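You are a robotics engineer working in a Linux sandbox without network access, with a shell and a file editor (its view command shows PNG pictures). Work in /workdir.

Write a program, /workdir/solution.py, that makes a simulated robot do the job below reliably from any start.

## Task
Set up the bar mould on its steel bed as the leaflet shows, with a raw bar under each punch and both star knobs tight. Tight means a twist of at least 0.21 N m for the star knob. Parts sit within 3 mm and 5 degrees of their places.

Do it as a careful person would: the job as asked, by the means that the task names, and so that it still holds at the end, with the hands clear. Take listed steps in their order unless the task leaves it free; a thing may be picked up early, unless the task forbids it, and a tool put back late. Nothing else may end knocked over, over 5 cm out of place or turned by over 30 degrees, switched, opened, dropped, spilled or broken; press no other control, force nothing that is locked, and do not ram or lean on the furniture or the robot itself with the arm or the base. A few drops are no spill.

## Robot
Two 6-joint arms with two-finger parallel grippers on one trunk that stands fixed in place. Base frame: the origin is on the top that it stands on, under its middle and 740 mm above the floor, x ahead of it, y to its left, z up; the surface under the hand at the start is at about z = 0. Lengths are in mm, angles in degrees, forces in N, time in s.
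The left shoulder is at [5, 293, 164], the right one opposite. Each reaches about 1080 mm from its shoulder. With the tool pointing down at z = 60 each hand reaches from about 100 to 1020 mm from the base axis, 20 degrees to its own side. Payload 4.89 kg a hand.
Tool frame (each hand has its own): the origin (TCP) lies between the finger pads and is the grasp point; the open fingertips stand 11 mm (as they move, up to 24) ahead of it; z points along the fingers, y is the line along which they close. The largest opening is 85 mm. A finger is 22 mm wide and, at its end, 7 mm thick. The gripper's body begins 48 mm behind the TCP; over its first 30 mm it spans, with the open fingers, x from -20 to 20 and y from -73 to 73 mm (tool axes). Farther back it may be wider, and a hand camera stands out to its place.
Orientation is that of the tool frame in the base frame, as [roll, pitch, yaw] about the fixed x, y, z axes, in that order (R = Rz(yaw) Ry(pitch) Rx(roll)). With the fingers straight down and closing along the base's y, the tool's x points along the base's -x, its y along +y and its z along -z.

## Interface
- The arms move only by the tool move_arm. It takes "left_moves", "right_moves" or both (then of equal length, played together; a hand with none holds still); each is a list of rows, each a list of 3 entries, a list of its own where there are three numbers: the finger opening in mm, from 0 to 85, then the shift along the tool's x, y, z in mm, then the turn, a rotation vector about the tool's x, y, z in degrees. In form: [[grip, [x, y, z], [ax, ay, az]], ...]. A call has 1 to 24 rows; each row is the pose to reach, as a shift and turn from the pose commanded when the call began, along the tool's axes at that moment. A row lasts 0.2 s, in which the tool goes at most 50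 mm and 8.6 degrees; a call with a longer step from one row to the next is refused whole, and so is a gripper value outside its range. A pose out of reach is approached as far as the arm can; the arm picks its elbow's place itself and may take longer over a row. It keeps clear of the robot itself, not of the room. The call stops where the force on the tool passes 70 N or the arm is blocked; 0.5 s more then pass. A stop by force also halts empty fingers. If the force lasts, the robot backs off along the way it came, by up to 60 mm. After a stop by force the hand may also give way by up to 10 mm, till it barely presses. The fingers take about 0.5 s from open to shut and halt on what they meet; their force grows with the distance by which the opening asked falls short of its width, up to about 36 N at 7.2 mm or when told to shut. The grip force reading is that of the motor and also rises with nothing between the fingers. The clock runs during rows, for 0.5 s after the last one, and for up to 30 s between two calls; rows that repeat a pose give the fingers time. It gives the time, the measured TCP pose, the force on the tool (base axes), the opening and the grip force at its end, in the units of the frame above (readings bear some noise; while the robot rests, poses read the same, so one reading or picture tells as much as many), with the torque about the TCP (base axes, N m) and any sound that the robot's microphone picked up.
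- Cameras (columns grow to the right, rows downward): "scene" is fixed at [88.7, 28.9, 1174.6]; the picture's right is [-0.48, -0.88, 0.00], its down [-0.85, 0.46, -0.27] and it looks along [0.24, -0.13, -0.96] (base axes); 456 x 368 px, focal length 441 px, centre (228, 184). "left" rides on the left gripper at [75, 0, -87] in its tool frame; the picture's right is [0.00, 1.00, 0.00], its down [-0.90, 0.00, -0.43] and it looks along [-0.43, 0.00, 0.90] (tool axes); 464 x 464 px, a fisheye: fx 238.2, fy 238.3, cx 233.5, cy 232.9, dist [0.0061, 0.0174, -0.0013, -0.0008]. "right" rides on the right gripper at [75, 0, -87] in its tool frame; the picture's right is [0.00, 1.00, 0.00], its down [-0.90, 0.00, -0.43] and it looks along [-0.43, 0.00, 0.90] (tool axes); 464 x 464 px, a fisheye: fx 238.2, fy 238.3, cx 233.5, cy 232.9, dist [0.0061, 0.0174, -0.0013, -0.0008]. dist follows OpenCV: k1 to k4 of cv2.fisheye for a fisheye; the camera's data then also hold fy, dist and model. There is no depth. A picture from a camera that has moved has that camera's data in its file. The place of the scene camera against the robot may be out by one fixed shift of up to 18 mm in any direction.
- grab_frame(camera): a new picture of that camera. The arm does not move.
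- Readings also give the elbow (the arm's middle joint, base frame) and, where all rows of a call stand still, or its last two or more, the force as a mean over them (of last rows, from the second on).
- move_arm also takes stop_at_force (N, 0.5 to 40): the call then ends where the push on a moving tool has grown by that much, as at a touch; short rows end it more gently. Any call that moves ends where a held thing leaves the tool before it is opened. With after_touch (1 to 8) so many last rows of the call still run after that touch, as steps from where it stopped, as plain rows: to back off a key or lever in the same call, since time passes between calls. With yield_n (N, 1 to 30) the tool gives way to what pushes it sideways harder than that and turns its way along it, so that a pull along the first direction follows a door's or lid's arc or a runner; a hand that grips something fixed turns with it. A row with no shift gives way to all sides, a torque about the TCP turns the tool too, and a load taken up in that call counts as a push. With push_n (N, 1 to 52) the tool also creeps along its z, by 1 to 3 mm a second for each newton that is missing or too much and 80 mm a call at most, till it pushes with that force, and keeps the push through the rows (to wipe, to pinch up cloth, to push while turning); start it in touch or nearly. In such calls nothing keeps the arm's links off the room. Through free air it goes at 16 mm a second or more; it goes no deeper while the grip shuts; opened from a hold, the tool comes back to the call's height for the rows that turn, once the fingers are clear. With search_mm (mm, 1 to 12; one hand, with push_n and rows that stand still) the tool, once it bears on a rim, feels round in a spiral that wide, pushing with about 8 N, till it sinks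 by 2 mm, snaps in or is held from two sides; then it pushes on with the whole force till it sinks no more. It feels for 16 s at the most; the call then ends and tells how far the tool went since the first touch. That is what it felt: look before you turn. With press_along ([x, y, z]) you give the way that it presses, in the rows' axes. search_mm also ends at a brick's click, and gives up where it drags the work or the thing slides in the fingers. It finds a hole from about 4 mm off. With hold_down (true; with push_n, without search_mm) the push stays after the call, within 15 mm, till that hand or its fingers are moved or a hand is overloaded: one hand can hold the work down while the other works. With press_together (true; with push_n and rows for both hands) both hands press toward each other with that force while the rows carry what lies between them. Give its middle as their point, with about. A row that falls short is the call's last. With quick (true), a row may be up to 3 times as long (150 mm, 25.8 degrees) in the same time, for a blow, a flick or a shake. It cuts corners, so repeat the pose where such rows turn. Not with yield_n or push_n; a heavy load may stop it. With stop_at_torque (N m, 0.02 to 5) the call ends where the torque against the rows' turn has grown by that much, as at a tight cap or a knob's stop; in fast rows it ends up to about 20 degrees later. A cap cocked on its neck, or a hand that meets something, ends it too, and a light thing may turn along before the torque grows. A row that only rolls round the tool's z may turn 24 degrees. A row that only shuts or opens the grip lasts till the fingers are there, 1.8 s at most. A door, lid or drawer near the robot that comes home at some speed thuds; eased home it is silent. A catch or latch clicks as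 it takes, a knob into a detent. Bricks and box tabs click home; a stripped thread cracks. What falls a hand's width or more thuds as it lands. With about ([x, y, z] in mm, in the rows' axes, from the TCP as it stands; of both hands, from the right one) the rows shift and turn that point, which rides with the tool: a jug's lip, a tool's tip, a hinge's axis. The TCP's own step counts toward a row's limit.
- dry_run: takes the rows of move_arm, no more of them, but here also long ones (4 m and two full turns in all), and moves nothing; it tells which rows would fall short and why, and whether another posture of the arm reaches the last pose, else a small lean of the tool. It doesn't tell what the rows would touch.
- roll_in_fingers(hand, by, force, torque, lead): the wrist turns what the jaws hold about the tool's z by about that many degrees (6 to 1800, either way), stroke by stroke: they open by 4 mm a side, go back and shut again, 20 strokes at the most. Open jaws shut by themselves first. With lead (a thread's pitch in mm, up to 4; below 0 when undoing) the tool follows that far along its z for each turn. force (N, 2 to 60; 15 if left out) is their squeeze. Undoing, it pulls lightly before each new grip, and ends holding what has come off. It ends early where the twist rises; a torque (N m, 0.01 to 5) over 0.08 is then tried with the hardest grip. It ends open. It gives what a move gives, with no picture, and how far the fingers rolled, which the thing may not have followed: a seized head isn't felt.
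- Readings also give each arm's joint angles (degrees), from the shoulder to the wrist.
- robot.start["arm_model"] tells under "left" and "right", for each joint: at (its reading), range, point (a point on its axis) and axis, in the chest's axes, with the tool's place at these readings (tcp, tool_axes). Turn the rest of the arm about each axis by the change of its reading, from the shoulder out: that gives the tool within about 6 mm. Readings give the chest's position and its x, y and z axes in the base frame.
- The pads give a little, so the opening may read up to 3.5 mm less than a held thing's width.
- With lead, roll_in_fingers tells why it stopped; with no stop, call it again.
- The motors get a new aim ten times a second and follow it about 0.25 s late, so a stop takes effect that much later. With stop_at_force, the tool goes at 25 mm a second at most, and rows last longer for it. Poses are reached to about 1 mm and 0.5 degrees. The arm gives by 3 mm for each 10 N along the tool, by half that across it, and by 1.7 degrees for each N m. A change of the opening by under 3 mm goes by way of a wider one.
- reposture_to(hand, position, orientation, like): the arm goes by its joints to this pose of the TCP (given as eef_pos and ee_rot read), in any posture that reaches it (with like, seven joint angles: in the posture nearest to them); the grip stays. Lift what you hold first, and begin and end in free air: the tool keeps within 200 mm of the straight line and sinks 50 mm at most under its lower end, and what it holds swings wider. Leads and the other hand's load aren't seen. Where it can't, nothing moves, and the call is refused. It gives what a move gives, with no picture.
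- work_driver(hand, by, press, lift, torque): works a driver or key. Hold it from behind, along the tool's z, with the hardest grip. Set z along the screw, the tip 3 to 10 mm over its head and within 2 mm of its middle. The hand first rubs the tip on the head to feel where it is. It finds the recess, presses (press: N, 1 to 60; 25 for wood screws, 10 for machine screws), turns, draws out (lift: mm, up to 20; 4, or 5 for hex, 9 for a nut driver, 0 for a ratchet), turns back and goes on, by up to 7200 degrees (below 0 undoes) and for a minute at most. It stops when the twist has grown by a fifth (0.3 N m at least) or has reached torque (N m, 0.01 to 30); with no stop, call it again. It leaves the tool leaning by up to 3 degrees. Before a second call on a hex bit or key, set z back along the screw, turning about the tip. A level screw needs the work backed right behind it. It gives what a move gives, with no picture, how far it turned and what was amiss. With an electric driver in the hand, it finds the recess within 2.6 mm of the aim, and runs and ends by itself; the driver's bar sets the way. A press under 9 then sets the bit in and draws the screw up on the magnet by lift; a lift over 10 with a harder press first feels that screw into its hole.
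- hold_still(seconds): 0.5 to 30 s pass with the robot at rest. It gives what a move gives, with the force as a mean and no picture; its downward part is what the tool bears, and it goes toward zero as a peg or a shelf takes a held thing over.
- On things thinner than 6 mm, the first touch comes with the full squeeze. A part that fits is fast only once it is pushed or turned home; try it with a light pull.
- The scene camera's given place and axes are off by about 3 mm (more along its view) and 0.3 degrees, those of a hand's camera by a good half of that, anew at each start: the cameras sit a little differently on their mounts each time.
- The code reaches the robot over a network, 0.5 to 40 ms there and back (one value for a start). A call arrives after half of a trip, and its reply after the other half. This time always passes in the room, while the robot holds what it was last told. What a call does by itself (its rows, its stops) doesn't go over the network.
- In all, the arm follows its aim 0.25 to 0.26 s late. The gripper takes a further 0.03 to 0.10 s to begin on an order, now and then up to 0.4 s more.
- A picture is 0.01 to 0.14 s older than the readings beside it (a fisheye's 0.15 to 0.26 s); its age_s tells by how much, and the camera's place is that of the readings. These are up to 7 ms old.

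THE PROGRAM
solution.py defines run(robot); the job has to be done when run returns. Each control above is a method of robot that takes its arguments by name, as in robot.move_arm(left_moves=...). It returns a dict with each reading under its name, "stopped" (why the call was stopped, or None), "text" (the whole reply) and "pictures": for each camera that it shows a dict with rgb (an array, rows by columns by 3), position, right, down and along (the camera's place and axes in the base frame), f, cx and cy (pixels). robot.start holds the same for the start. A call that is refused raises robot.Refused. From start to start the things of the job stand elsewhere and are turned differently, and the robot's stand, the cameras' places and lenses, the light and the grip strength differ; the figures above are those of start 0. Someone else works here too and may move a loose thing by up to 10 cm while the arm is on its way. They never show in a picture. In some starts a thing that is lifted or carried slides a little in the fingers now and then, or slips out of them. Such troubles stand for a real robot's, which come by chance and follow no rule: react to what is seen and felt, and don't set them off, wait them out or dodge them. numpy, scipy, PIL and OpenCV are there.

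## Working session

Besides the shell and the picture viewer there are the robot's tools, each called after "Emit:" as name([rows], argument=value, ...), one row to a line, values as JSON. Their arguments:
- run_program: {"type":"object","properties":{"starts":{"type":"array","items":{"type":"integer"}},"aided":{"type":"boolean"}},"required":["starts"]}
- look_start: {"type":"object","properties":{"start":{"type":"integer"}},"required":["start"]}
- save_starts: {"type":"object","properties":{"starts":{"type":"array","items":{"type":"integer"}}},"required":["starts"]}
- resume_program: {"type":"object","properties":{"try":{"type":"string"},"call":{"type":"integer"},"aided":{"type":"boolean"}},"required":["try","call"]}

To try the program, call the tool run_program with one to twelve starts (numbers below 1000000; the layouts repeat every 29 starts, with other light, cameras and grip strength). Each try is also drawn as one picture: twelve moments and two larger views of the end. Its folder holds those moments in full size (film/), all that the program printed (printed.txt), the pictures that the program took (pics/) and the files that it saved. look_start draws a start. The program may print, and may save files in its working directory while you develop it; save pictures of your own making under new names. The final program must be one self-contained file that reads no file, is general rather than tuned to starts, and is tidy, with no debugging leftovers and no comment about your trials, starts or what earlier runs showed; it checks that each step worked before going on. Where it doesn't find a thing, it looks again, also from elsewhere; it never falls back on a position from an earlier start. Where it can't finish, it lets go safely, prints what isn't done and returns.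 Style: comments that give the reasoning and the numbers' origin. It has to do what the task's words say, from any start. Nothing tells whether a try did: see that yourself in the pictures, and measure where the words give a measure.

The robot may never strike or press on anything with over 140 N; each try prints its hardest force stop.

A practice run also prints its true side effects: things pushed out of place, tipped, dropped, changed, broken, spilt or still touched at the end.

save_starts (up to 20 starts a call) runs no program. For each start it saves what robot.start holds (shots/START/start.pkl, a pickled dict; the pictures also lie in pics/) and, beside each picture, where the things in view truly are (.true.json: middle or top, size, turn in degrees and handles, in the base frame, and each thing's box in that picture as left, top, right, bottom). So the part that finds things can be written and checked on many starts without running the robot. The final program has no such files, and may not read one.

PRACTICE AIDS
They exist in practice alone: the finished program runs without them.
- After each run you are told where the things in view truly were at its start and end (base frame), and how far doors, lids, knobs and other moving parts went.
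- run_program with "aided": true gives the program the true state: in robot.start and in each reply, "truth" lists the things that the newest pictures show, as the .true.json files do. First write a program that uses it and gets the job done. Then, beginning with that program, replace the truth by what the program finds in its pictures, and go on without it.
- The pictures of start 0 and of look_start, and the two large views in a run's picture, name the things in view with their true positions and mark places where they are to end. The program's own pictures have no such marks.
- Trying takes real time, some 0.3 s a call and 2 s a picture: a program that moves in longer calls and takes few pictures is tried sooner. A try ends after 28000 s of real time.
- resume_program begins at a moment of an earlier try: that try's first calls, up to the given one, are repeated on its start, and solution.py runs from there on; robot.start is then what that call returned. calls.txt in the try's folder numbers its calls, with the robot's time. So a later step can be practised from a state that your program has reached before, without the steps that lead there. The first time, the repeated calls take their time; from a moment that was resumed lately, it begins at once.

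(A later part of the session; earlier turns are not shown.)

```bash
cd /workdir && sed -n 1,420p src/d_job.py
```

```text
# ----------------------------------------------------------- choosing grips

HOVER = 75.0    # from here the hand's camera has a whole part in view
# Plain grips come first, then leaning ones, then shallow ones for parts in a tight spot:
# the tool's tilts, the shares of the full bite, and the cost up to which they will do.
GRIP_STYLES = (([0], [1], 15), ([-15, 15, -30, 30], [1], 30), ([0, -20, 20, -40], [0.7, 0.4], np.inf))


@dataclass
class Grip:
    """One way to take hold of a thing."""
    hand: Hand
    thing: Thing
    hold: Frame    # the tool, seen from the part
    opening: float
    cost: float

    def pose(self, above=0.0):
        return self.hand.pose_of(self.thing.frame @ self.hold.raised(above))


def seatings(hand, hold, seat, obstacles):
    """The tool frames, seen from the bed, that bring a part so held into its seat,
    each after its cost. All parts but the blocks fit more than one way round."""
    kind, bed = seat.kind, hand.room.bed
    if kind is KNOB and hold.axes[2, 2] > -0.995:
        return    # it has to turn about the tool's z
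    for spin in {KNOB: range(0, 360, 30), BLOCK: [0]}.get(kind, (0, 180)):
        tool = seat.frame @ level(0, 0, 0, spin) @ hold
        lowest = (bed @ tool).raised(seat.drop)
        gap = box_gap(lowest.inner(obstacles), gripper_boxes(kind.width + 6))
        posture = Posture(hand.side, lowest)
        if gap > 0.1 and all(hand.room.arm_gap(p) > MARGIN for p in (posture, Posture(hand.side, lowest.raised(60)))):
            if kind is not KNOB or 125 < posture.twist < 163:    # a whole stroke must fit in the wrist's range
                yield 4 / max(gap, 1) + abs(posture.twist) / 200, tool


def grips(hands, thing, seat, tilts, depths=(1.0,)):
    """The ways to grip a thing with room for the fingers and the arm."""
    kind, room = thing.kind, hands[0].room
    obstacles = room.obstacles(but=thing)
    # Off the middle a part may pivot, but its near end must show well to the camera;
    # a fallen one is taken near an end, which leaves the middle to the other hand.
    best_offset = -15 if kind is seat.kind else -60
    offsets = [d for d in range(-75, 76, 15) if abs(d) < kind.length / 2 - 3]
    for heading, offset, tilt, depth in product(range(0, 360, 36 if kind is KNOB else 180), offsets, tilts, depths):
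        tips = [offset, 0, 11 * np.sin(np.radians(abs(tilt))) - depth * kind.bite]
        hold = level(0, 0, 0, heading).nudged([*tips, 0, tilt, 0]) @ FINGERS_DOWN.raised(fingertip(kind.width))
        tool, hover = thing.frame @ hold, thing.frame @ hold.raised(HOVER)
        gap, play = max((min(box_gap(tool.inner(obstacles), gripper_boxes(kind.width + 2 * play)), play), play)
                        for play in (9 if thing.astray else 6, 4, 3, 2, 1.5))
        opening = kind.width + 2 * play
        above = min(box_gap((thing.frame @ hold.raised(z)).inner(obstacles), gripper_boxes(opening))
                    for z in (HOVER / 2, HOVER))
        lowest = tool.outer(lattice((-11, 11), (-opening / 2 - 7, opening / 2 + 7), [fingertip(opening)]))[:, 2].min()
        if min(gap, lowest) < 0.3 or above < 3:
            continue
        for hand in hands:
            if min(room.arm_gap(Posture(hand.side, frame)) for frame in (tool, hover)) < MARGIN:
                continue
            pose = hand.pose_of(tool)
            cost = (abs(offset - best_offset) / 15 + abs(tilt) / 8 + 10 * (1 - depth) + 8 / gap + 20 / above
                    + max(0, -hand.side * pose[1]) / 60)
            if kind is seat.kind:    # a hold that doesn't suit the seat means putting the part down again
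                cost += min((effort + abs(hand.pose_of(room.bed @ put)[5] - pose[5]) / 120
                             for effort, put in seatings(hand, hold, seat, obstacles)), default=40)
            yield Grip(hand, thing, hold, opening, cost)


def by_cost(candidates):
    return sorted(candidates, key=lambda grip: grip.cost)


# ------------------------------------------------------------------ the job

TIGHT = 0.27      # the task's 0.21 N m, and twice the scatter of a reading
FIRM = 0.38       # aimed at for a reserve; a weak grip slips over the lobes before that
SEATED = 1.7      # a hand that ends this near its goal has brought its part all the way
PROBE = 34.0      # fingers this far over a seat clear a part that hangs on the mould's rim
PATIENCE = 8      # setbacks in a row after which the job is given up
HANDY = (200, -220), (540, 220)    # corners of the area that both hands reach with ease
STROKE = 288.0    # four lobes of a knob, so that each new grip sits like the last


class Job:
    def __init__(self, robot):
        self.robot, self.room, readings = robot, Room(), dict(robot.start)
        self.hands = [Hand(name, robot, readings, self.room) for name in SIDE]
        self.hands[0].other, self.hands[1].other = self.hands[::-1]
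        self.tried = []    # the grips that were begun for the seat in hand
        self.calibrated = self.tight = False

    # ---- finding things

    def sweep(self, hand, shift=0.0):
        """Views of the hand's half of the table, all from above the leaflet's top.
        The arm's links stay within the width of its foot, and so off any wall."""
        views = []
        for x, y, z, pitch in ((570, 290, 310, 0), (480, 80, 310, 0), (290, 120, 270, -30), (370, 300, 300, -20)):
            hand.go(downward(x - shift, (y - shift) * hand.side, z, 180, pitch))
            views.append(hand.look())
        hand.go(hand.parks[0])
        return views

    def peer(self, hand):
        """Views into the table's corners: beside the leaflet, the arm's foot and the mast."""
        views = []
        for x, y, z, turn in ((620, 380, 200, 0), (420, 460, 200, 0), (260, 460, 200, 0), (160, 200, 200, 0),
                              (330, 200, 200, 90), (330, 0, 200, -90)):
            if way := hand.route(downward(x, y * hand.side, z, 180 + turn * hand.side)):
                hand.go(*way)
                views.append(hand.look())
        hand.travel(hand.parks[0])
        return views

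    def over_bed(self, hand, heading):
        """The pose from which a hand has the whole bed in view, and its load is clear of the studs."""
        hang = hand.load.frame.outer(top_face(hand.load.kind))[:, 2].max() if hand.load else 0
        return hand.pose_of(level(*self.room.bed.origin, heading) @ level(-40, 0, max(145, 120 + hang)) @ FINGERS_DOWN)

    def circle_bed(self, hand):
        """Views of the bed from its four sides."""
        views, poses = [], [self.over_bed(hand, self.room.bed.yaw + yaw) for yaw in range(0, 360, 90)]
        hand.make_room(*poses)
        for pose in sorted(poses, key=lambda pose: -hand.side * pose[5]):
            if way := hand.route(pose):
                hand.go(*way)
                views.append(hand.look())
        return views

    def first_survey(self, shift):
        """Find the walls, the leaflet and the bed, and calibrate the cameras; gives the views."""
        room = self.room
        for hand in sorted(self.hands, key=lambda hand: -hand.side * hand.aim[1]):
            hand.go(hand.parks[0])
        views = [view for hand in self.hands for view in self.sweep(hand, shift)]
        room.corner, room.sheet = find_corner(views), find_leaflet(views)
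        beds = search(views, BED, BED.height, room.area, cell=3)
        room.bed = beds[0].frame if beds and room.sheet else None
        if room.bed is None:
            raise Setback("the bed or the leaflet was not seen")
        close = [view for hand in self.hands[::-1] for view in self.circle_bed(hand)]
        room.bed = calibrate(views + close, room.bed)
        log("bed", room.bed.origin, room.bed.yaw, np.array([agreement([view], BED, room.bed) for view in close]), "sheet", room.sheet.origin, room.sheet.yaw, room.corner)
        # A bed that was moved meanwhile fits with two of its four sides at best.
        self.calibrated = len(close) > 3 and agreement(close, BED, room.bed) > 0.65
        if not self.calibrated:
            raise Setback("the views of the bed don't agree")
        return views

    def survey(self, setbacks):
        """Take stock from above; after more than one setback, from other places too."""
        if self.room.bed:
            self.free_hands()
            self.park()
        shift = 15.0 * (setbacks % 3)
        if self.calibrated:
            views = [view for hand in self.hands for view in self.sweep(hand, shift)]
            if setbacks > 1:
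                views += [view for hand in self.hands for view in self.peer(hand)]
        else:
            views = self.first_survey(shift)
        self.take_stock(views)

    def take_stock(self, views):
        """List the loose parts. One that has moved may lie anyhow, and gets a closer look."""
        room, before = self.room, self.room.things
        room.things = search(views, RACK, RACK.height, room.area, least=0.3)[:1]
        for kind in PARTS:
            if wanted := len(room.empty_seats(kind)):
                found = [thing for thing in find_parts(views, kind, room)
                         if (abs(room.bed.inner(thing.frame.origin)[:2]) > (BED.length / 2, BED.width / 2)).any()]
                log("stock", kind.name, [(*t.frame.origin.astype(int).tolist(), round(t.frame.yaw), round(float(t.score), 2)) for t in found])
                found.sort(key=lambda thing: 0.15 * len(self.tries_at(thing)) - thing.score)
                room.things += found[:wanted]
        for kind in PARTS:
            self.find_strays(views, kind, [thing for thing in room.loose(kind)
                                           if any(alike(thing, old) for old in before or room.things)
                                           and not self.tries_at(thing)])

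    def find_strays(self, views, kind, unmoved):
        """Look for a kind's other loose parts in what the known ones leave free of the views."""
        room, found = self.room, []
        for _ in range(len(room.empty_seats(kind)) - len(unmoved)):
            known = unmoved + found + room.fitted(kind)
            masked = [view.without(known) for view in views]
            if kind is KNOB or (hint := find_stray(masked, kind, room)) is None:
                break
            close = [view.without(known) for view in self.look_round(hint.frame)]
            thing = locate(nearest(masked + close, hint.frame, 6), kind, hint.frame)
            if thing.score < 0.3:
                break
            thing.astray = not alike(thing, Thing(thing.kind, room.rests(thing.kind, thing.frame)[-1]))
            log("  FOUND", thing.kind.width, thing.frame.origin.round(), thing.astray)
            for seat in room.empty_seats(kind):    # it may have fallen into place; a touch will tell
                ends = (room.bed @ seat.frame).inner(thing.frame.outer(lattice((-50, 50), [0], [0])))
                if thing.kind is kind and abs(abs(ends) - [50, 0, 0]).max() < 4:
                    seat.filled, seat.guided = True, False
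                    break
            else:
                found.append(thing)
        if found:
            room.things = [thing for thing in room.things if thing.kind.name != kind.name] + unmoved + found

    def look_round(self, frame):
        """Close views of a place from four sides."""
        hand, views = max(self.hands, key=lambda hand: hand.side * frame.origin[1]), []
        for x, y in ((50, 70), (-50, 70), (-50, -70), (50, -70)):
            eye = level(*frame.origin[:2], 150, frame.yaw).outer([x, y, 0])
            poses = (hand.pose_of(level(*eye, heading) @ level(-75, 0, 0) @ FINGERS_DOWN) for heading in (180, 90, 270, 0))
            if way := next(filter(None, map(hand.route, poses)), None):
                hand.go(*way)
                views.append(hand.look())
        hand.travel(hand.parks[0])
        return views

    def tries_at(self, thing):
        return [grip for grip in self.tried if dist(grip.thing.frame.origin, thing.frame.origin) < 25]

    def sight(self, hand, thing, kind):
        """Measure afresh, from where the hand is, how and where a part lies."""
        view = hand.look()
        if thing.astray and coverage(view, thing.kind, thing.frame) > 0.5:
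            return    # one view can only confirm what several have shown
        seen = max((measure(view, shape, frame) for shape in shapes(kind) for frame in self.room.rests(shape, thing.frame)),
                   key=lambda seen: seen.score + 0.1 * (seen.kind is thing.kind))
        if seen.score < 0.6:
            raise Setback(f"the {kind.name} is not where it was seen")
        thing.kind, thing.frame = seen.kind, seen.frame

    def watch_bed(self, hand, heading):
        """Look down on the bed, which is loose and may have moved; gives the view."""
        room = self.room
        for _ in range(3):
            pose = self.over_bed(hand, heading)
            pose = self.over_bed(hand, heading - 25 * np.fix(hand.posture_at(pose).twist / 160))
            hand.make_room(pose, hand.aim)
            hand.travel(pose)
            view = hand.look()
            frame, good = fit([view], BED, room.bed, (2, 2, 0.01, 0.01, 0.01, 2), (6, 3, 2))
            log("  bed", room.bed.inner(frame.origin), frame.yaw - room.bed.yaw, good)
            if np.nanmean([*good[1::2], 0.5]) > 0.55 and np.nanmax([*good[::2], 0]) > 0.4:
                x, y, _ = room.bed.inner(frame.origin)
                change = np.array([x, y, 0, wrap(frame.yaw - room.bed.yaw)])
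                slight = (abs(change) < (1, 1, 1, 0.5)).all()    # as likely to be noise as to be real
                room.bed = room.bed @ level(*change * (0.5 if slight else 1))
                return view
            self.find_bed(hand)
        raise Setback("the bed was not seen")

    def find_bed(self, hand):
        """Find the bed again after it was moved."""
        log("  BED MOVED")
        hand.go(at_least(hand.aim, 150))
        hand.make_room(downward(380, 0, 280, 180))
        hand.travel(downward(380, 0, 280, 180))
        beds = search([hand.look()], BED, BED.height, self.room.area, least=0.3, cell=3)
        if not beds:
            raise Setback("the bed was not seen")
        x, y, z = beds[0].frame.origin
        self.room.bed = level(x, y, z, self.room.bed.yaw + wrap(beds[0].frame.yaw - self.room.bed.yaw, 180))
        self.room.bed, _ = fit(self.circle_bed(hand), BED, self.room.bed)

    # ---- taking and giving

    def approach(self, things, seat, near=None):
        """Bring a hand over one of the things, ready for the best grip that it can reach.

        Gives the grip, and whether it is so like the one called near that the hand stayed."""
        def change(grip):
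            return 3 * (grip.hand is not near.hand) + leg_length(grip.pose(HOVER), near.hand.aim) / 100 if near else 0

        def repetition(grip):    # what has failed is better tried another way
            return sum(1 + 5 * (leg_length(old.pose(), grip.pose()) < 40) for old in self.tries_at(grip.thing))

        candidates = []
        for tilts, depths, limit in GRIP_STYLES:
            candidates += [replace(grip, cost=grip.cost + change(grip) + repetition(grip))
                           for thing in things for grip in grips(self.hands, thing, seat, tilts, depths)]
            worthwhile = (grip for grip in by_cost(candidates) if grip.cost < limit
                          and grip.hand.park_clear_of(grip.pose(HOVER), grip.pose()) is not None)
            for grip in islice(worthwhile, 30):
                hand, hover = grip.hand, grip.pose(HOVER)
                grip.cost = np.inf
                stays = near and change(grip) < 0.6
                if not stays:
                    hand.make_room(hover, grip.pose())
                hand.set_grip(grip.opening)
                if way := hand.route(hover, then=[grip.pose()]):
                    if not stays:
                        hand.go(*way)
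                    return grip, stays
        raise Setback(f"no {seat.kind.name} was found within reach")

    def take(self, seat):
        """Pick up a part for this seat; gives the hand that holds it."""
        things = self.room.loose(seat.kind)
        strays = [thing for thing in things if thing.astray]    # these are in the way of others
        grip, _ = self.approach(strays or things, seat)
        try:
            for _ in range(4):    # the close look can show that another grip is needed
                self.sight(grip.hand, grip.thing, seat.kind)
                grip, ready = self.approach([grip.thing], seat, near=grip)
                if ready:
                    self.close_on(grip)
                    self.room.things.remove(grip.thing)
                    grip.hand.go(shifted(grip.hand.aim, HOVER * UP), pace=12)
                    return grip.hand
            raise Setback(f"no steady grip was found on the {seat.kind.name}")
        finally:
            self.tried.append(grip)

    def close_on(self, grip):
        hand, thing, kind = grip.hand, grip.thing, grip.thing.kind
        log("  grip", hand.name, grip.hold.origin, grip.pose(), grip.opening, hand.readings["clock"])
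        clear = kind.bite + 4 + max(LOOSE_TOP - thing.frame.origin[2], 0)
        hand.line_up(grip.pose(clear))
        lowest = grip.pose(-2 if kind.height < 10 else 0)    # a flat plate is gripped right on its ground
        if hand.feel(lowest[:3] - grip.pose(clear)[:3], 7, step=5) and hand.pose[2] > grip.pose()[2] + 2.5 + 2 * thing.astray:
            raise Setback(f"the fingers met something beside the {kind.name}")
        if kind is KNOB:    # it is going to turn about the TCP
            hand.line_up(grip.pose())
        hand.set_grip(kind.width - 4.5 if kind.name == RAW.name else 0.0)    # paste gets half the squeeze
        log("  closed", hand.width, hand.reading("grip_force"), hand.pose - grip.pose())
        # The pads centre the part and turn it their way; along them it stays where it lay.
        place = thing.frame.inner(hand.tool.origin)
        place -= grip.hold.axes[:, 1] * (grip.hold.axes[:, 1] @ place)
        # One that keeps being missed is taken as it comes, to be gripped again in the open.
        astray, fallen = thing.astray or len(self.tries_at(thing)) > 1, kind not in PARTS
        if thing.astray or fallen:    # off the ground it squares up between the pads, one way or the other
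            hand.rise(12)
        if (thing.astray or fallen or kind is RAW) and abs(hand.width + 1 - kind.height) < abs(hand.width + 1 - kind.width):
            kind, place, astray = TOPPLED[kind], place - (kind.width - kind.height) * UP, kind is not RAW
        load = hand.load = Thing(kind, Frame(place, grip.hold.axes).inverse(), astray=astray)
        load.ends = self.ends_in_hand(hand, hand.look())
        log("  held", load.ends, hand.width)
        if not hand.holds or (abs(load.ends[0]) > 4 and not astray):
            hand.load = None
            raise Setback(f"the fingers missed the {kind.name}")

    def ends_in_hand(self, hand, view):
        """How the held part's ends show: first the one that the camera sees best."""
        if hand.load.kind is KNOB:
            return np.zeros(2)
        ends = end_places(view, hand.load.kind, view.tool @ hand.load.frame)
        ends = ends if hand.load.frame.axes[0, 0] > 0 else -ends[::-1]
        return ends[::-1] if np.isnan(ends[0]) else ends

    def hand_over(self, giver, seat):
        """Right a part that lay on its side: the hands meet at a right angle."""
        log("  HANDOVER")
        taker, kind = giver.other, seat.kind
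        pose = downward(400, 0, 260, 180, roll=45 * giver.side)
        giver.make_room(pose)
        giver.travel(pose)
        middle = giver.tool @ giver.load.frame @ level(0, 0, -kind.width / 2)
        top = max((middle.nudged([0, 0, 0, roll, 0, 0]) for roll in (-90, 90)), key=lambda frame: frame.axes[2, 2])
        thing = Thing(kind, top @ level(0, 0, kind.height / 2))

        def reach():
            for grip in by_cost(grips([taker], thing, seat, [0])):
                if abs(grip.pose()[0] - pose[0]) > 44:    # the width of a gripper's links, and a little
                    taker.set_grip(grip.opening)
                    if way := taker.route(grip.pose(HOVER), then=[grip.pose()]):
                        taker.go(*way)
                        return grip
            raise Setback(f"the {taker.name} hand can't take the {kind.name} over")

        reach()
        thing = measure(taker.look(), kind, thing.frame, (8, 4, 0.01, 0.01, 0.01, 8))
        if thing.score < 0.5:
            raise Setback(f"the {kind.name} was not seen in the {giver.name} hand")
        self.close_on(reach())
        giver.let_go()
        giver.go(shifted(giver.aim, -HOVER * giver.tool.axes[:, 2]), pace=12)
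        return taker

    def free_patches(self, hand):
        """The poses, handiest first, that stand the held part on bare table, with
        room for the fingers beside it and the arm over it when it is fetched again."""
        room, kind = self.room, hand.load.kind
        taken = KDTree(room.obstacles()[:, :2])
        spots = [level(x, y, kind.height, yaw) for x, y, yaw in
                 product(range(150, 661, 25), range(-500, 501, 25), range(0, 360, 45))]
        poses = [hand.pose_of(spot @ hand.load.frame.inverse()) for spot in spots
                 if room.on_table(face := spot.outer(top_face(kind))).all() and taken.query(face[:, :2])[0].min() > 24]
        for pose in sorted(poses, key=lambda p: leg_length(hand.aim, p) + 3 * dist(p[:2], np.clip(p[:2], *HANDY))):
            if all(room.arm_gap(hand.posture_at(p)) > 2 * MARGIN for p in (pose, downward(*pose[:2], 30, 180))):
                yield pose

    def put_down(self, hand):
        """Stand what the hand holds on the table.

        A touch far too early means that something lies there, or that the part hangs
        askew. If it comes again elsewhere, a move away from the low end lays the part level."""
        kind, bump, drag = hand.load.kind, None, 0.0
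        for pose in islice((pose for pose in self.free_patches(hand) if not drag or dist(pose[:2], bump) > 60), 20):
            along = turn_z(pose[5])[:, 0]
            above = at_least(shifted(pose, -drag * along), 150)
            if not (hand.make_room(pose, above) and (way := hand.route(above, then=[pose]))):
                continue
            hand.go(*way)
            hand.feel((pose[2] - above[2] - 20) * UP, 6, step=4)
            height = hand.pose[2] - pose[2]
            log("  put down", pose, hand.pose - pose, hand.reading("moment"))
            if height > kind.bite + 3:    # more than it can have slid down in the fingers
                if not drag:
                    bump, drag = pose[:2], np.copysign(height, np.cross(hand.reading("moment"), UP) @ along)
                    hand.go(above)
                    continue
                hand.feel(pose[:3] - hand.aim[:3], 25)
            self.room.things.append(Thing(kind, self.room.rests(kind, hand.tool @ hand.load.frame)[0]))
            hand.let_go()
            hand.rise(HOVER)
            return
        raise Setback(f"there is no free place for the {kind.name}")

    # ---- fitting

    def insert(self, hand, seat):
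```

```bash
cd /workdir && sed -n 420,700p src/d_job.py
```

```text
    def insert(self, hand, seat):
        """Bring the held part into its seat as far as the fingers can go."""
        kind, room = seat.kind, self.room
        ways = [(cost + abs(hand.pose_of(room.bed @ tool)[5] - hand.aim[5]) / 120, tool)
                for cost, tool in seatings(hand, hand.load.frame.inverse().raised(1), seat, room.obstacles())]
        if not ways:
            raise Setback(f"the {kind.name} needs another grip")
        tool = min(ways, key=lambda way: way[0])[1].raised(-1)
        self.watch_bed(hand, (room.bed @ tool).yaw)
        above = hand.pose_of(room.bed @ tool.raised(seat.travel + 18))
        hand.make_room(above, hand.aim)
        hand.travel(at_least(above, hand.aim[2]))
        early = hand.feel((above[2] - hand.aim[2]) * UP, 7, step=5)
        slide = self.ends_in_hand(hand, hand.look()) - hand.load.ends
        log("  slide", slide, hand.width, early)
        if early or abs(slide[0]) > 3.5:    # less may be the light on a chamfer; if not, it is felt out
            raise Setback(f"the {kind.name} slid in the fingers")
        for aside in ((0, 0), (0, 0), (1, 0), (-1, 0), (0, 0.8), (0, -0.8), (2, 0), (-2, 0)):
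            home = hand.pose_of(room.bed @ level(*aside, 0) @ tool)
            hand.line_up(shifted(home, (seat.travel + 5) * UP))
            log("  lined", hand.pose - home)
            if self.sink(hand, seat, home[2]):
                return home
        raise Setback(f"the {kind.name} did not go in")

    def sink(self, hand, seat, home_z):
        """Lower the held part, harder only once it has entered; tells whether it got down."""
        goal = home_z + seat.drop
        for force in (7, 12, 12):
            hand.feel((goal - hand.aim[2] - (0 if seat.drop else 2)) * UP, force, step=2.5)
            log("  insert", hand.pose[2] - goal, bool(hand.readings["stopped"]))
            if seat.kind is KNOB:    # its bore is plain for the first 2.7 mm
                return hand.pose[2] < goal + seat.travel - 1 and self.catch_thread(hand)
            if hand.pose[2] < goal + SEATED:
                return True
            if hand.pose[2] > home_z + seat.travel - 6:
                return False
        return hand.pose[2] < goal + seat.kind.bite + 2    # it may have slid down in the fingers; a touch will tell

    def catch_thread(self, hand):
        """Give the held knob its first stroke; a light pull tells whether it has caught."""
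        start = hand.aim
        if hand.screw(STROKE, 0.25, 13, press=1) > STROKE - 1:
            hand.play([shifted(hand.aim, 4.5 * UP)] * 4)
            log("  pull", hand.reading("force"))
            if hand.reading("force")[2] < -4:    # friction on the stud makes 3 N at most
                hand.play([shifted(hand.aim, -3.5 * UP)])
                return True
        hand.go(shifted(start, UP))
        return False

    def run_down(self, hand, home):
        """Screw the knob down till just over the clamp: tightened alone, it would tip the clamp."""
        hand.load = None
        while (angle := min((hand.aim[2] - home[2] - 0.4) * 360 / PITCH, STROKE)) > 30:
            hand.set_grip(KNOB.width + 12)
            hand.screw(-STROKE, 1.0, 23)
            hand.set_grip(0.0)
            if hand.screw(angle, TIGHT, 20) < STROKE - 1:
                break
        hand.set_grip(KNOB.width + 12)

    def take_up(self, hand, seat):
        """Turn a knob on by half a millimetre at most; tells whether it was tight already.

        The twist is read at rest between small steps: after a stop by torque the
        wrist springs back, which could undo the knob."""
        knob = lobe_turn(self.watch_bed(hand, hand.aim[5]), self.room.bed @ seat.frame)
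        poses = [hand.pose_of(knob @ level(0, 0, fingertip(KNOB.width) - KNOB.bite, yaw) @ FINGERS_DOWN)
                 for yaw in range(0, 360, 36)]
        pose = min(poses, key=lambda pose: abs(hand.posture_at(pose).twist - STROKE / 4))
        hand.set_grip(KNOB.width + 12)
        hand.travel(shifted(pose, 30 * UP))
        if hand.feel(-30 * UP, 7, step=5):
            raise Setback("the fingers met something beside the star knob")
        hand.line_up(pose)
        hand.set_grip(0.0)
        if abs(hand.width - KNOB.width) > 4:
            seat.filled = seat.checked = False
            raise Setback("a star knob is not on its stud")
        twists = [0.0]
        for count in range(14):
            hand.screw(7 if count < 6 or max(twists) > TIGHT / 2 else 18, 2 * FIRM, 4)
            twists.append(hand.reading("moment")[2])
            if twists[-1] > FIRM:
                break
        log("  twist", len(twists) - 1, round(max(twists[:8]), 2), round(max(twists), 2))
        hand.set_grip(KNOB.width + 12)
        hand.rise(30)
        return max(twists[:8]) > TIGHT    # the pads creep by up to half a lobe before they hold

    def tighten(self):
        """Tighten the knobs by turns, so that the clamp stays level."""
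        hand = self.lowest_first()[0]
        for _ in range(15):
            if all([self.take_up(hand, seat) for seat in self.room.seats if seat.kind is KNOB]):
                self.tight = True
                return
        raise Setback("the star knobs did not get tight")

    def fingertips_at(self, hand, frame):
        """The pose that puts the shut fingers on a frame's origin, along its x."""
        poses = [hand.pose_of(frame @ level(0, 0, fingertip(0), yaw) @ FINGERS_DOWN) for yaw in (0, 180)]
        return min(poses, key=lambda pose: abs(pose[5] - hand.aim[5]) + 360 * (abs(hand.posture_at(pose).twist) > 155))

    def height_at(self, hand, seat, end):
        """Feel with shut fingers how far one end of a part stands too high. Over
        a raw bar the thin fingertips reach only 4 mm into the channel."""
        top = self.room.bed @ seat.frame.raised(max(WALL.height - 4 - seat.frame.origin[2], 0))
        reach = 30 if seat.kind is CLAMP else 55    # pressed beyond the punches, the clamp would tip
        pose = self.fingertips_at(hand, top @ level(reach * end, 0, 0))
        hand.set_grip(0.0)
        hand.travel(shifted(pose, PROBE * UP))
        hand.feel(-(PROBE if seat.kind is RAW else PROBE + 4) * UP, 7, step=4)
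        height = hand.pose[2] - pose[2]
        hand.go(shifted(pose, PROBE * UP))
        log("  probe", height)
        return height

    def nudge(self, hand, seat, end):
        """Ease in an end that hangs on the mould's rim: centre it between the
        fingers, then push it off the end block."""
        log("  nudge", end)
        kind, bed = seat.kind, self.room.bed
        pinch = self.fingertips_at(hand, bed @ seat.frame @ level(60 * end, 0, max(seat.drop - kind.bite, 1.5)))
        hand.travel(shifted(pinch, PROBE * UP))
        hand.set_grip(kind.width + 12)
        hand.feel(-PROBE * UP, 5)
        hand.set_grip(kind.width - 3)
        hand.set_grip(kind.width + 6)
        hand.rise(PROBE)
        hand.set_grip(0.0)
        push = self.fingertips_at(hand, bed @ level(end * (kind.length / 2 + 35), seat.frame.origin[1], WALL.height + 2.5))
        hand.travel(shifted(push, 45 * UP))
        hand.feel(-45 * UP, 5, step=5)
        hand.feel(-end * 26 * bed.axes[:, 0], 4, step=2)    # the fingers' edge comes 2 mm past the end's place
        hand.go(shifted(hand.aim, 4 * end * bed.axes[:, 0]))
        hand.rise(45)

    def press_home(self, hand, seat):
        """Help down a part that was let go short of its seat; tells whether both ends got there."""
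        for attempt in range(4):
            heights = {end: self.height_at(hand, seat, end) for end in (-1, 1)}
            if max(heights.values()) < 2.2:
                return True
            if 0 < attempt < 3 and seat.kind in (*PLATES, RAW, PUNCH):    # the touch alone often does it
                self.nudge(hand, seat, max(heights, key=heights.get))
        return False

    def shows(self, hand, seat):
        """Look from above whether a seat has its part."""
        share = coverage(self.watch_bed(hand, hand.aim[5]), seat.kind, self.room.bed @ seat.frame)
        log("  shows", share)
        return share > 0.3

    def fill(self, seat):
        """Fetch a part and fit it."""
        hand = self.take(seat)
        if hand.load.astray:
            self.put_down(hand)
            hand = self.take(seat)
        if hand.load.kind is not seat.kind:
            hand = self.hand_over(hand, seat)
        home = self.insert(hand, seat)
        seat.filled, seat.guided = True, seat.kind is KNOB or hand.pose[2] < home[2] + SEATED
        if seat.kind is KNOB:
            self.run_down(hand, home)
        else:
            hand.let_go()
        hand.rise(seat.kind.bite + 24)

    def check(self, seat):
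        """Make sure, by touch and by eye, that a fitted part sits in its place."""
        hand = self.lowest_first()[0]
        seat.filled = seat.checked = (seat.guided or self.press_home(hand, seat)) and self.shows(hand, seat)
        if not seat.checked:
            raise Setback(f"the {seat.kind.name} is not in its place")
        self.tried = []

    # ---- the whole

    def lowest_first(self):
        return sorted(self.hands, key=lambda hand: hand.aim[2])

    def free_hands(self):
        """Back out of whatever was going on, and put down what is still held."""
        for hand in self.hands:
            if hand.load and not hand.holds:
                hand.load = None
            if not hand.load and hand.width > hand.grip + 1.5:
                hand.set_grip(min(hand.width + 6, OPEN))
            if hand.aim[2] < 140:
                hand.go(at_least(hand.aim, min(hand.aim[2] + 50, 140)), pace=12)
        for hand in self.hands:
            if hand.load:
                self.put_down(hand)

    def park(self):
        for hand in self.lowest_first():
            hand.travel(hand.parks[0])
            hand.set_grip(OPEN)

    def work(self):
        """Do the steps in order; after a setback, look afresh and go on from there."""
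        setbacks, informed = 0, False
        while not self.tight and setbacks < PATIENCE:
            seat = next((seat for seat in self.room.seats if not seat.checked), None)
            try:
                if not informed:
                    self.survey(setbacks)
                    informed = True
                log("SEAT", seat.kind.name if seat else "tighten", self.hands[0].readings["clock"], round(time.time() - T0), round(time.process_time()))
                if seat is None:
                    self.tighten()
                else:
                    if not seat.filled:
                        self.fill(seat)
                    self.check(seat)
                setbacks = 0
            except (Setback, self.robot.Refused) as trouble:
                print("Setback:", trouble)
                log("SETBACK", trouble)
                setbacks, informed = setbacks + 1, False

    def leave(self):
        """End with empty hands, high over the table."""
        for last in (False, False, True):
            try:
                for hand in self.hands:
                    if last and hand.load:    # no free patch was found: it goes on whatever is below
                        hand.feel(-hand.aim[2] * UP, 6)
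                        hand.let_go()
                if self.room.bed:
                    self.free_hands()
                    self.park()
                return
            except (Setback, self.robot.Refused) as trouble:
                print("Setback:", trouble)
        print("Not done: parking the hands.")


def run(robot):
    job = Job(robot)
    job.work()
    job.leave()
    missing = [seat.kind.name for seat in job.room.seats if not seat.checked]
    if missing:
        print("Not done: fitting", ", ".join(missing))
    print("The mould is set up and both knobs are tight." if job.tight else "Not done: tightening the star knobs.")
    log("SEAT DONE", job.hands[0].readings["clock"], round(time.time() - T0))
```

```bash
cd /workdir && cat src/c_motion.py
```

```text
# ------------------------------------------------------------ the workplace

MARGIN = 15.0     # kept free round an arm and its load on their way
LOOSE_TOP = 40.0  # no loose part stands higher


def gripper_boxes(opening):
    """The hand as boxes in the tool frame: (x from, to, |y| from, to, z from, to)."""
    gap, tip = opening / 2, fingertip(opening)
    return np.array([
        (-11, 11, -99, gap + 7, tip - 6, tip),               # fingertips
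        (-11, 11, -99, gap + 13, tip - 40, tip - 6),         # fingers
        (-14, 14, -99, gap + 36, tip - 58, tip - 40),        # knuckles
        (-20, 20, -99, gap + 16, tip - 58, tip - 38),        # inner links
        (-20, 20, -99, min(gap + 55, 75), -100, tip - 58),   # outer links
        (-42, 42, -99, 42, -200, -70),                       # body
        (40, 100, -99, 20, -130, -72)])                      # camera


def part_box(kind):
    return np.array([(-kind.length / 2, kind.length / 2, -99, kind.width / 2, -kind.height, 0)])


def box_gap(points, boxes):
    """The least distance (up to 30) of any point from any box; below 0 inside one."""
    points = np.column_stack([points[:, 0], abs(points[:, 1]), points[:, 2]])
    low, high = boxes[:, ::2], boxes[:, 1::2]
    points = points[((points > low.min(axis=0) - 30) & (points < high.max(axis=0) + 30)).all(axis=1)]
    beyond = np.maximum(low - points[:, None], points[:, None] - high)
    return (np.linalg.norm(np.maximum(beyond, 0), axis=2) + np.minimum(beyond.max(axis=2), 0)).min(initial=30)


@dataclass(eq=False)
class Seat:
    """A part's place in the mould: its frame, seen from the bed's."""
    kind: Kind
    frame: Frame
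    travel: float        # how far it sinks after it meets pins, slots or studs
    drop: float = 0.0    # the last of that way, where the fingers can't follow
    filled: bool = False
    guided: bool = False    # the fingers brought the part all the way down
    checked: bool = False


def mould_seats():
    """The seats in the leaflet's order. Plates go in from the middle outward,
    so that the fingers have a neighbour on one side only."""
    plate, bar = WALL.height, RAW.height
    punch = bar + PUNCH.height
    clamp = punch + CLAMP.height
    pin, stud = PIN_TOP - BED.height, STUD_TOP - BED.height
    return ([Seat(BLOCK, level(s * (PIN_X - HOLE_BACK), 0, BLOCK.height, s * 90), pin) for s in (1, -1)]
            + [Seat(DIVIDER, level(0, y, plate), plate) for y in DIVIDER_SLOTS]
            + [Seat(WALL, level(0, y, plate), plate) for y in WALL_SLOTS]
            + [Seat(RAW, level(0, y, bar), plate, plate - bar + RAW.bite + 1) for y in CHANNELS]
            + [Seat(PUNCH, level(0, y, punch), plate - bar, PUNCH.bite + 1.5) for y in CHANNELS]
            + [Seat(CLAMP, level(0, 0, clamp, 90), stud - punch)]
            + [Seat(KNOB, level(0, s * STUD_Y, clamp + KNOB.height), stud - clamp) for s in (1, -1)])


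STUD_POINTS = np.vstack([
    lattice((-4, 4), (-STUD_Y - 4, 4 - STUD_Y, STUD_Y - 4, STUD_Y + 4), spread(0, STUD_TOP - BED.height, 5)),
    lattice((-PIN_X, PIN_X), (-PIN_Y - 3, 3 - PIN_Y, PIN_Y - 3, PIN_Y + 3), [PIN_TOP - BED.height])])
MAST_POINTS = np.vstack([lattice(spread(0, 66, 11), (-25, -8, 8, 25), (90, 113)),    # its bracket and its foot
                         *(lattice([50], [0], spread(0, 90, 15)) @ turn_z(angle) for angle in range(0, 360, 15))])
SHEET_POINTS = lattice(spread(-SHEET_WIDTH / 2 - 6, SHEET_WIDTH / 2 + 6, 12), spread(0, SHEET_LENGTH + 6, 12), [4])


class Room:
    """What is known of the table and the things on it."""

    def __init__(self):
        self.sheet = self.bed = None
        self.corner = np.array([490, 500])    # until it is seen: what surely is bare of walls and leaflet
        self.things = []     # the rack and the parts that are not fitted yet
        self.seats = mould_seats()

    @property
    def area(self):
        """The table's top: x from, to, y from, to."""
        far, left = self.corner
        return -60, far, (left - TABLE_WIDTH if self.sheet else -left), left

    def within_edges(self, points):
        x, y = points[..., 0], points[..., 1]
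        near, far, right, left = self.area
        return (x > near) & (x < far - 15) & (y > right + 15) & (y < left - 15)

    def on_table(self, points):
        """Whether points lie over the table, and not under or behind the leaflet."""
        if self.sheet is None:
            return self.within_edges(points)
        across, up, _ = np.moveaxis(self.sheet.inner(points * [1, 1, 0]), -1, 0)
        return self.within_edges(points) & ((up < -4) | (abs(across) > SHEET_WIDTH / 2 + 8))

    def empty_seats(self, kind):
        return [seat for seat in self.seats if seat.kind is kind and not seat.filled]

    def loose(self, kind):
        return [thing for thing in self.things if thing.kind.name == kind.name]

    def fitted(self, *kinds):
        return [Thing(seat.kind, self.bed @ seat.frame) for seat in self.seats if seat.filled and seat.kind in kinds]

    def rests(self, kind, frame):
        """A part's frame at each height that it can rest at there, the table's first."""
        floors = [0.0]
        for base in [Thing(BED, self.bed), *(thing for thing in self.things if thing.kind is RACK)]:
            if (abs(base.frame.inner(frame.origin)[:2]) < (base.kind.length / 2 + 2, base.kind.width / 2 + 2)).all():
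                floors.append(RACK_FLOOR if base.kind is RACK and kind in PLATES else base.kind.height)
        return [level(*frame.origin[:2], floor + kind.height, frame.yaw) for floor in floors]

    def obstacles(self, but=None):
        """Points on everything that a hand coming from above could meet."""
        things = [thing for thing in self.things if thing is not but] + [Thing(BED, self.bed)] + self.fitted(*PARTS)
        return np.vstack([*(thing.frame.outer(top_face(thing.kind)) for thing in things),
                          self.bed.outer(STUD_POINTS), self.sheet.outer(SHEET_POINTS), MAST_POINTS])

    def arm_gap(self, posture):
        """How far an arm stays from the walls behind and left of the table, the
        leaflet, the mast and its own foot. The robot guards the last two itself,
        so their allowances only foretell what dry_run will accept."""
        if posture.leeway < 0:
            return posture.leeway
        spheres = np.vstack([posture.middle, posture.lower])
        walls = (self.corner - spheres[:, :2] - spheres[:, 3:]).min()
        links = spheres[spheres[:, 3] > 35]    # the gripper has its own, finer model
        leaflet = (cdist(links[:, :3], self.sheet.outer(SHEET_POINTS[::2])) - links[:, 3:]).min()
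        return min(posture.leeway, walls, leaflet + 5, sphere_gap(links, MAST) + 25,
                   sphere_gap(posture.lower, posture.upper) - 15)


# ------------------------------------------------------------------- moving

class Setback(Exception):
    """A step did not work; it may be tried again after a fresh look."""


FINGERS_DOWN = Frame(np.zeros(3), np.diag([1.0, -1.0, -1.0]))


def downward(x, y, z, heading, pitch=0.0, roll=0.0):
    """A pose (place, roll, pitch, yaw) with the fingers down. The heading is
    that of the tool's x, the side on which its camera stands."""
    return np.array([x, y, z, 180.0 + roll, pitch, heading])


def at_least(pose, z):
    return np.r_[pose[:2], max(z, pose[2]), pose[3:]]


def shifted(pose, shift):
    return np.r_[pose[:3] + shift, pose[3:]]


def leg_length(start, end):
    """A way's length; a degree counts as the 2 mm that it swings a held bar's end."""
    return max(dist(start[:3], end[:3]), 2 * np.abs(end[3:] - start[3:]).max())


class Hand:
    """One arm. Rows count from the commanded pose, which is kept in aim."""

    def __init__(self, name, robot, readings, room):
        self.name, self.side, self.other = name, SIDE[name], None
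        self.robot, self.readings, self.room = robot, readings, room
        self.aim = downward(0, 0, 0, 180)
        self.aim, self.aim_samples, self.grip = self.pose, 1, OPEN
        self.load = None    # the Thing in the fingers, its frame seen from the tool
        self.camera = Camera(robot.grab_frame(camera=name)["pictures"][name], self.tool)
        # It waits high on its own side; or over the middle, which swings its
        # shoulder back, so that the other hand can work at this arm's foot.
        self.parks = [downward(430, 300 * self.side, 520, 180), downward(150, 10 * self.side, 650, 180)]

    def reading(self, key):
        return np.array(self.readings[f"{self.name}_{key}"], float)

    @property
    def pose(self):
        angles = self.aim[3:] + wrap(self.reading("ee_rot") - self.aim[3:])
        return np.r_[self.reading("eef_pos"), angles]

    @property
    def tool(self):
        return pose_frame(self.pose)

    @property
    def width(self):
        return min(float(self.reading("width")), OPEN)

    @property
    def posture(self):
        return Posture(self.side, self.tool)

    def posture_at(self, pose):
        return Posture(self.side, pose_frame(pose))

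    @property
    def holds(self):
        """Whether the opening is that of the load; the pads give up to 3.5 mm."""
        width = self.load.kind.width
        return max(width - 3.5, width / 2) < self.width < width + 2.5

    def pose_of(self, tool):
        """A tool frame as a pose, with the heading that the wrist can reach."""
        roll, pitch, _ = Rotation.from_matrix(tool.axes).as_euler("xyz", degrees=True)
        posture = Posture(self.side, tool)
        return np.r_[tool.origin, roll % 360, pitch, posture.neutral + posture.twist]

    def look(self):
        rgb = self.robot.grab_frame(camera=self.name)["pictures"][self.name]["rgb"]
        robot = np.vstack([MAST, self.posture.upper, self.other.posture.spheres])
        return View(rgb, self.camera, self.tool, self.width, robot, self.room, self.load)

    # ---- rows

    def rows(self, poses):
        start, rows, turn = pose_frame(self.aim).inverse(), [], np.zeros(3)
        for pose in poses:
            step = start @ pose_frame(pose)
            short = Rotation.from_matrix(step.axes).as_rotvec(degrees=True)
            long = short * (1 - 360 / max(np.linalg.norm(short), 1e-6))    # past half a turn
            turn = min(short, long, key=lambda way: np.linalg.norm(way - turn))
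            rows.append([float(self.grip), step.origin.tolist(), turn.tolist()])
        return {self.name + "_moves": rows}

    def can_follow(self, poses):
        halves = [half for pair in zip([self.aim, *poses], poses) for half in (np.mean(pair, axis=0), pair[1])]
        return "would fall short" not in self.robot.dry_run(**self.rows(halves))["text"]

    def note(self, reply, aim=None):
        """Take in a reply. Without an aim the call chose its own end."""
        self.readings.update(reply)
        if aim is not None:
            self.aim = np.array(aim, float)
        if aim is None or reply["stopped"] or np.abs(self.pose - self.aim).max() > 12:
            self.aim, self.aim_samples = self.pose, 0
        return reply

    def play(self, poses, **options):
        """One call of move_arm; gives the reason if it was stopped."""
        reply = self.robot.move_arm(**self.rows(poses), **options)
        self.note(reply, None if "push_n" in options else poses[-1])
        if self.load and not self.holds:
            raise Setback(f"the {self.load.kind.name} slipped out of the fingers")
        return reply["stopped"]

    def go(self, *waypoints, pace=30.0):
        """Through free air, easing in and out; pace is the mean step of a row."""
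        for goal in waypoints:
            legs, missed = 2, False
            while legs > 1:
                way = goal - self.aim
                count = int(max(np.linalg.norm(way[:3]) / pace, np.abs(way[3:]).sum() / 5.5)) + 1
                legs = -(-count // 22)
                shares = np.linspace(0, 1, -(-count // legs) + 1)[1:]
                poses = [self.aim + way / legs * s * s * (3 - 2 * s) for s in shares]
                stop = self.play(poses + poses[-1:])
                miss = self.pose - poses[-1]
                if stop and not self.load and "left the tool" in stop:
                    legs = 2    # late news of a loss that is known: go on
                elif stop or np.abs(miss).max() > 4:
                    self.aim, self.aim_samples = self.pose, 1
                    if stop or missed or np.linalg.norm(self.reading("force")) > 10:
                        raise Setback(f"the {self.name} arm was held up ({stop or 'short of its goal'})")
                    legs, missed = 2, True    # the arm had given way to a push, which shifted its aim
                else:    # the arm ends about 0.4 mm off at random: the mean of many ends is its aim
                    self.aim_samples += 1
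                    self.aim = self.aim + miss / min(self.aim_samples, 10)

    def line_up(self, goal):
        """Go to a pose and take out a sideways miss; the arm ignores less than 0.5 mm."""
        self.go(goal, pace=8)
        for _ in range(3):
            miss = self.pose - goal
            if np.hypot(*miss[:2]) < 0.6 and abs(miss[5]) < 0.3:
                break
            self.go(self.aim - 0.8 * miss * [1, 1, 0, 0, 0, 1])

    def feel(self, shift, force, step=3.0):
        """Creep by a shift; tells whether a touch of that force stopped it."""
        count = int(min(np.linalg.norm(shift) / step + 1, 24))
        return bool(self.play(np.linspace(self.aim, shifted(self.aim, shift), count + 1)[1:], stop_at_force=force))

    def screw(self, angle, torque, step, press=0.0):
        """One stroke clockwise about the tool's z, following the thread, at step
        degrees a row; gives how far it got before the twist rose to that torque."""
        start = self.aim
        rows = [[self.grip, [0, 0, press + PITCH * max(turn, 0) / 360], [0, 0, turn]] for turn in spread(0, angle, step)[1:].tolist()]
        self.aim = start - [0, 0, 0, 0, 0, angle / 2]    # the reading's heading is taken within half a turn of this
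        self.note(self.robot.move_arm(**{self.name + "_moves": rows}, stop_at_torque=torque))
        if not self.readings["stopped"]:
            self.aim = start - [0, 0, rows[-1][1][2], 0, 0, angle]
        log("  screw", angle, start[5] - self.aim[5], self.pose - start, self.reading("force"), self.reading("moment"), self.width)
        return start[5] - self.aim[5]

    def rise(self, height):
        self.go(shifted(self.aim, height * UP), pace=15)

        if opening != self.grip:
            self.grip = opening
            self.play([self.aim] * 3)

    def let_go(self):
        """Open just enough, for there are neighbours close by."""
        opening, self.load = self.load.kind.width + 6, None
        self.set_grip(opening)

    # ---- finding a way

    def gap(self, pose, obstacles, other):
        """The room left round the arm, its hand and its load in a pose."""
        tool = pose_frame(pose)
        posture = Posture(self.side, tool)
        gap = min(self.room.arm_gap(posture), sphere_gap(posture.spheres, other.spheres),
                  box_gap(tool.inner(obstacles), gripper_boxes(self.width)))
        if self.load:
            held, box = tool @ self.load.frame, part_box(self.load.kind)
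            spine = as_spheres((*held.outer(lattice(box[0, :2], [0], [box[0, 4] / 2])), 15))
            gap = min(gap, box_gap(held.inner(obstacles), box),
                      sphere_gap(spine, np.vstack([posture.upper, other.spheres])) + 10)
        return gap

    def route(self, goal, then=(), margin=MARGIN):
        """The shortest of some simple ways to a pose that keeps clear of everything."""
        start, obstacles, other = self.aim, self.room.obstacles(), self.other.posture
        at_start, at_goal = (self.gap(pose, obstacles, other) for pose in (start, goal))
        if at_goal < 1:
            return None
        needed, top = min(margin, at_start - 2, 0.8 * at_goal), max(start[2], goal[2])
        ways = [[goal]] + [[at_least(start, z), at_least(goal, z), goal] for z in (top, top + 25, top + 60)]
        for x, y, z in product((220, 330, 440), range(-400, 401, 100), (115, 160, 340)):
            for headings in ([(start[5] + goal[5]) / 2], [start[5], goal[5]]):
                stops = [downward(x, y, z, heading) for heading in headings]
                ways += [[*stops, goal], [at_least(start, z), *stops, at_least(goal, z), goal]]
        ways = [[b for a, b in zip([start, *way], way) if leg_length(a, b) > 0.1] or [goal] for way in ways]
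        refusals = 0
        for way in sorted(ways, key=lambda way: sum(map(leg_length, [start, *way], way)) + 100 * len(way)):
            poses = np.vstack([np.linspace(a, b, int(leg_length(a, b) / 12) + 2) for a, b in zip([start, *way], way)])
            scattered = (pose for first in (4, 0, 2, 6, 1, 3, 5, 7) for pose in poses[first::8])    # fails sooner
            if all(self.gap(pose, obstacles, other) > needed for pose in scattered):
                if self.can_follow([*way, *then]):
                    return way
                refusals += 1
                if refusals == 3 or (then and self.can_follow(way)):
                    break
        return None

    def travel(self, goal):
        if leg_length(self.aim, goal) > 3:
            way = self.route(goal) or self.route(goal, margin=MARGIN / 3)
            if way is None:
                log("   no way", self.aim, goal, [self.gap(p, self.room.obstacles(), self.other.posture) for p in (self.aim, goal)])
                raise Setback(f"there is no free way for the {self.name} arm")
            self.go(*way)

    def park_clear_of(self, *poses):
        """Where the other arm can wait while this one is in those poses, if anywhere."""
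        for park in self.other.parks:
            parked = self.other.posture_at(park).spheres
            if all(sphere_gap(self.posture_at(pose).spheres, parked) > MARGIN for pose in poses):
                return park
        return None

    def make_room(self, *poses):
        """Park the other arm clear of this one in those poses; tells whether it could."""
        other, park = self.other, self.park_clear_of(*poses)
        if park is not None and leg_length(other.aim, park) > 10:
            if other.route(park) is None:
                self.travel(self.parks[0])
            other.travel(park)
        return park is not None
```

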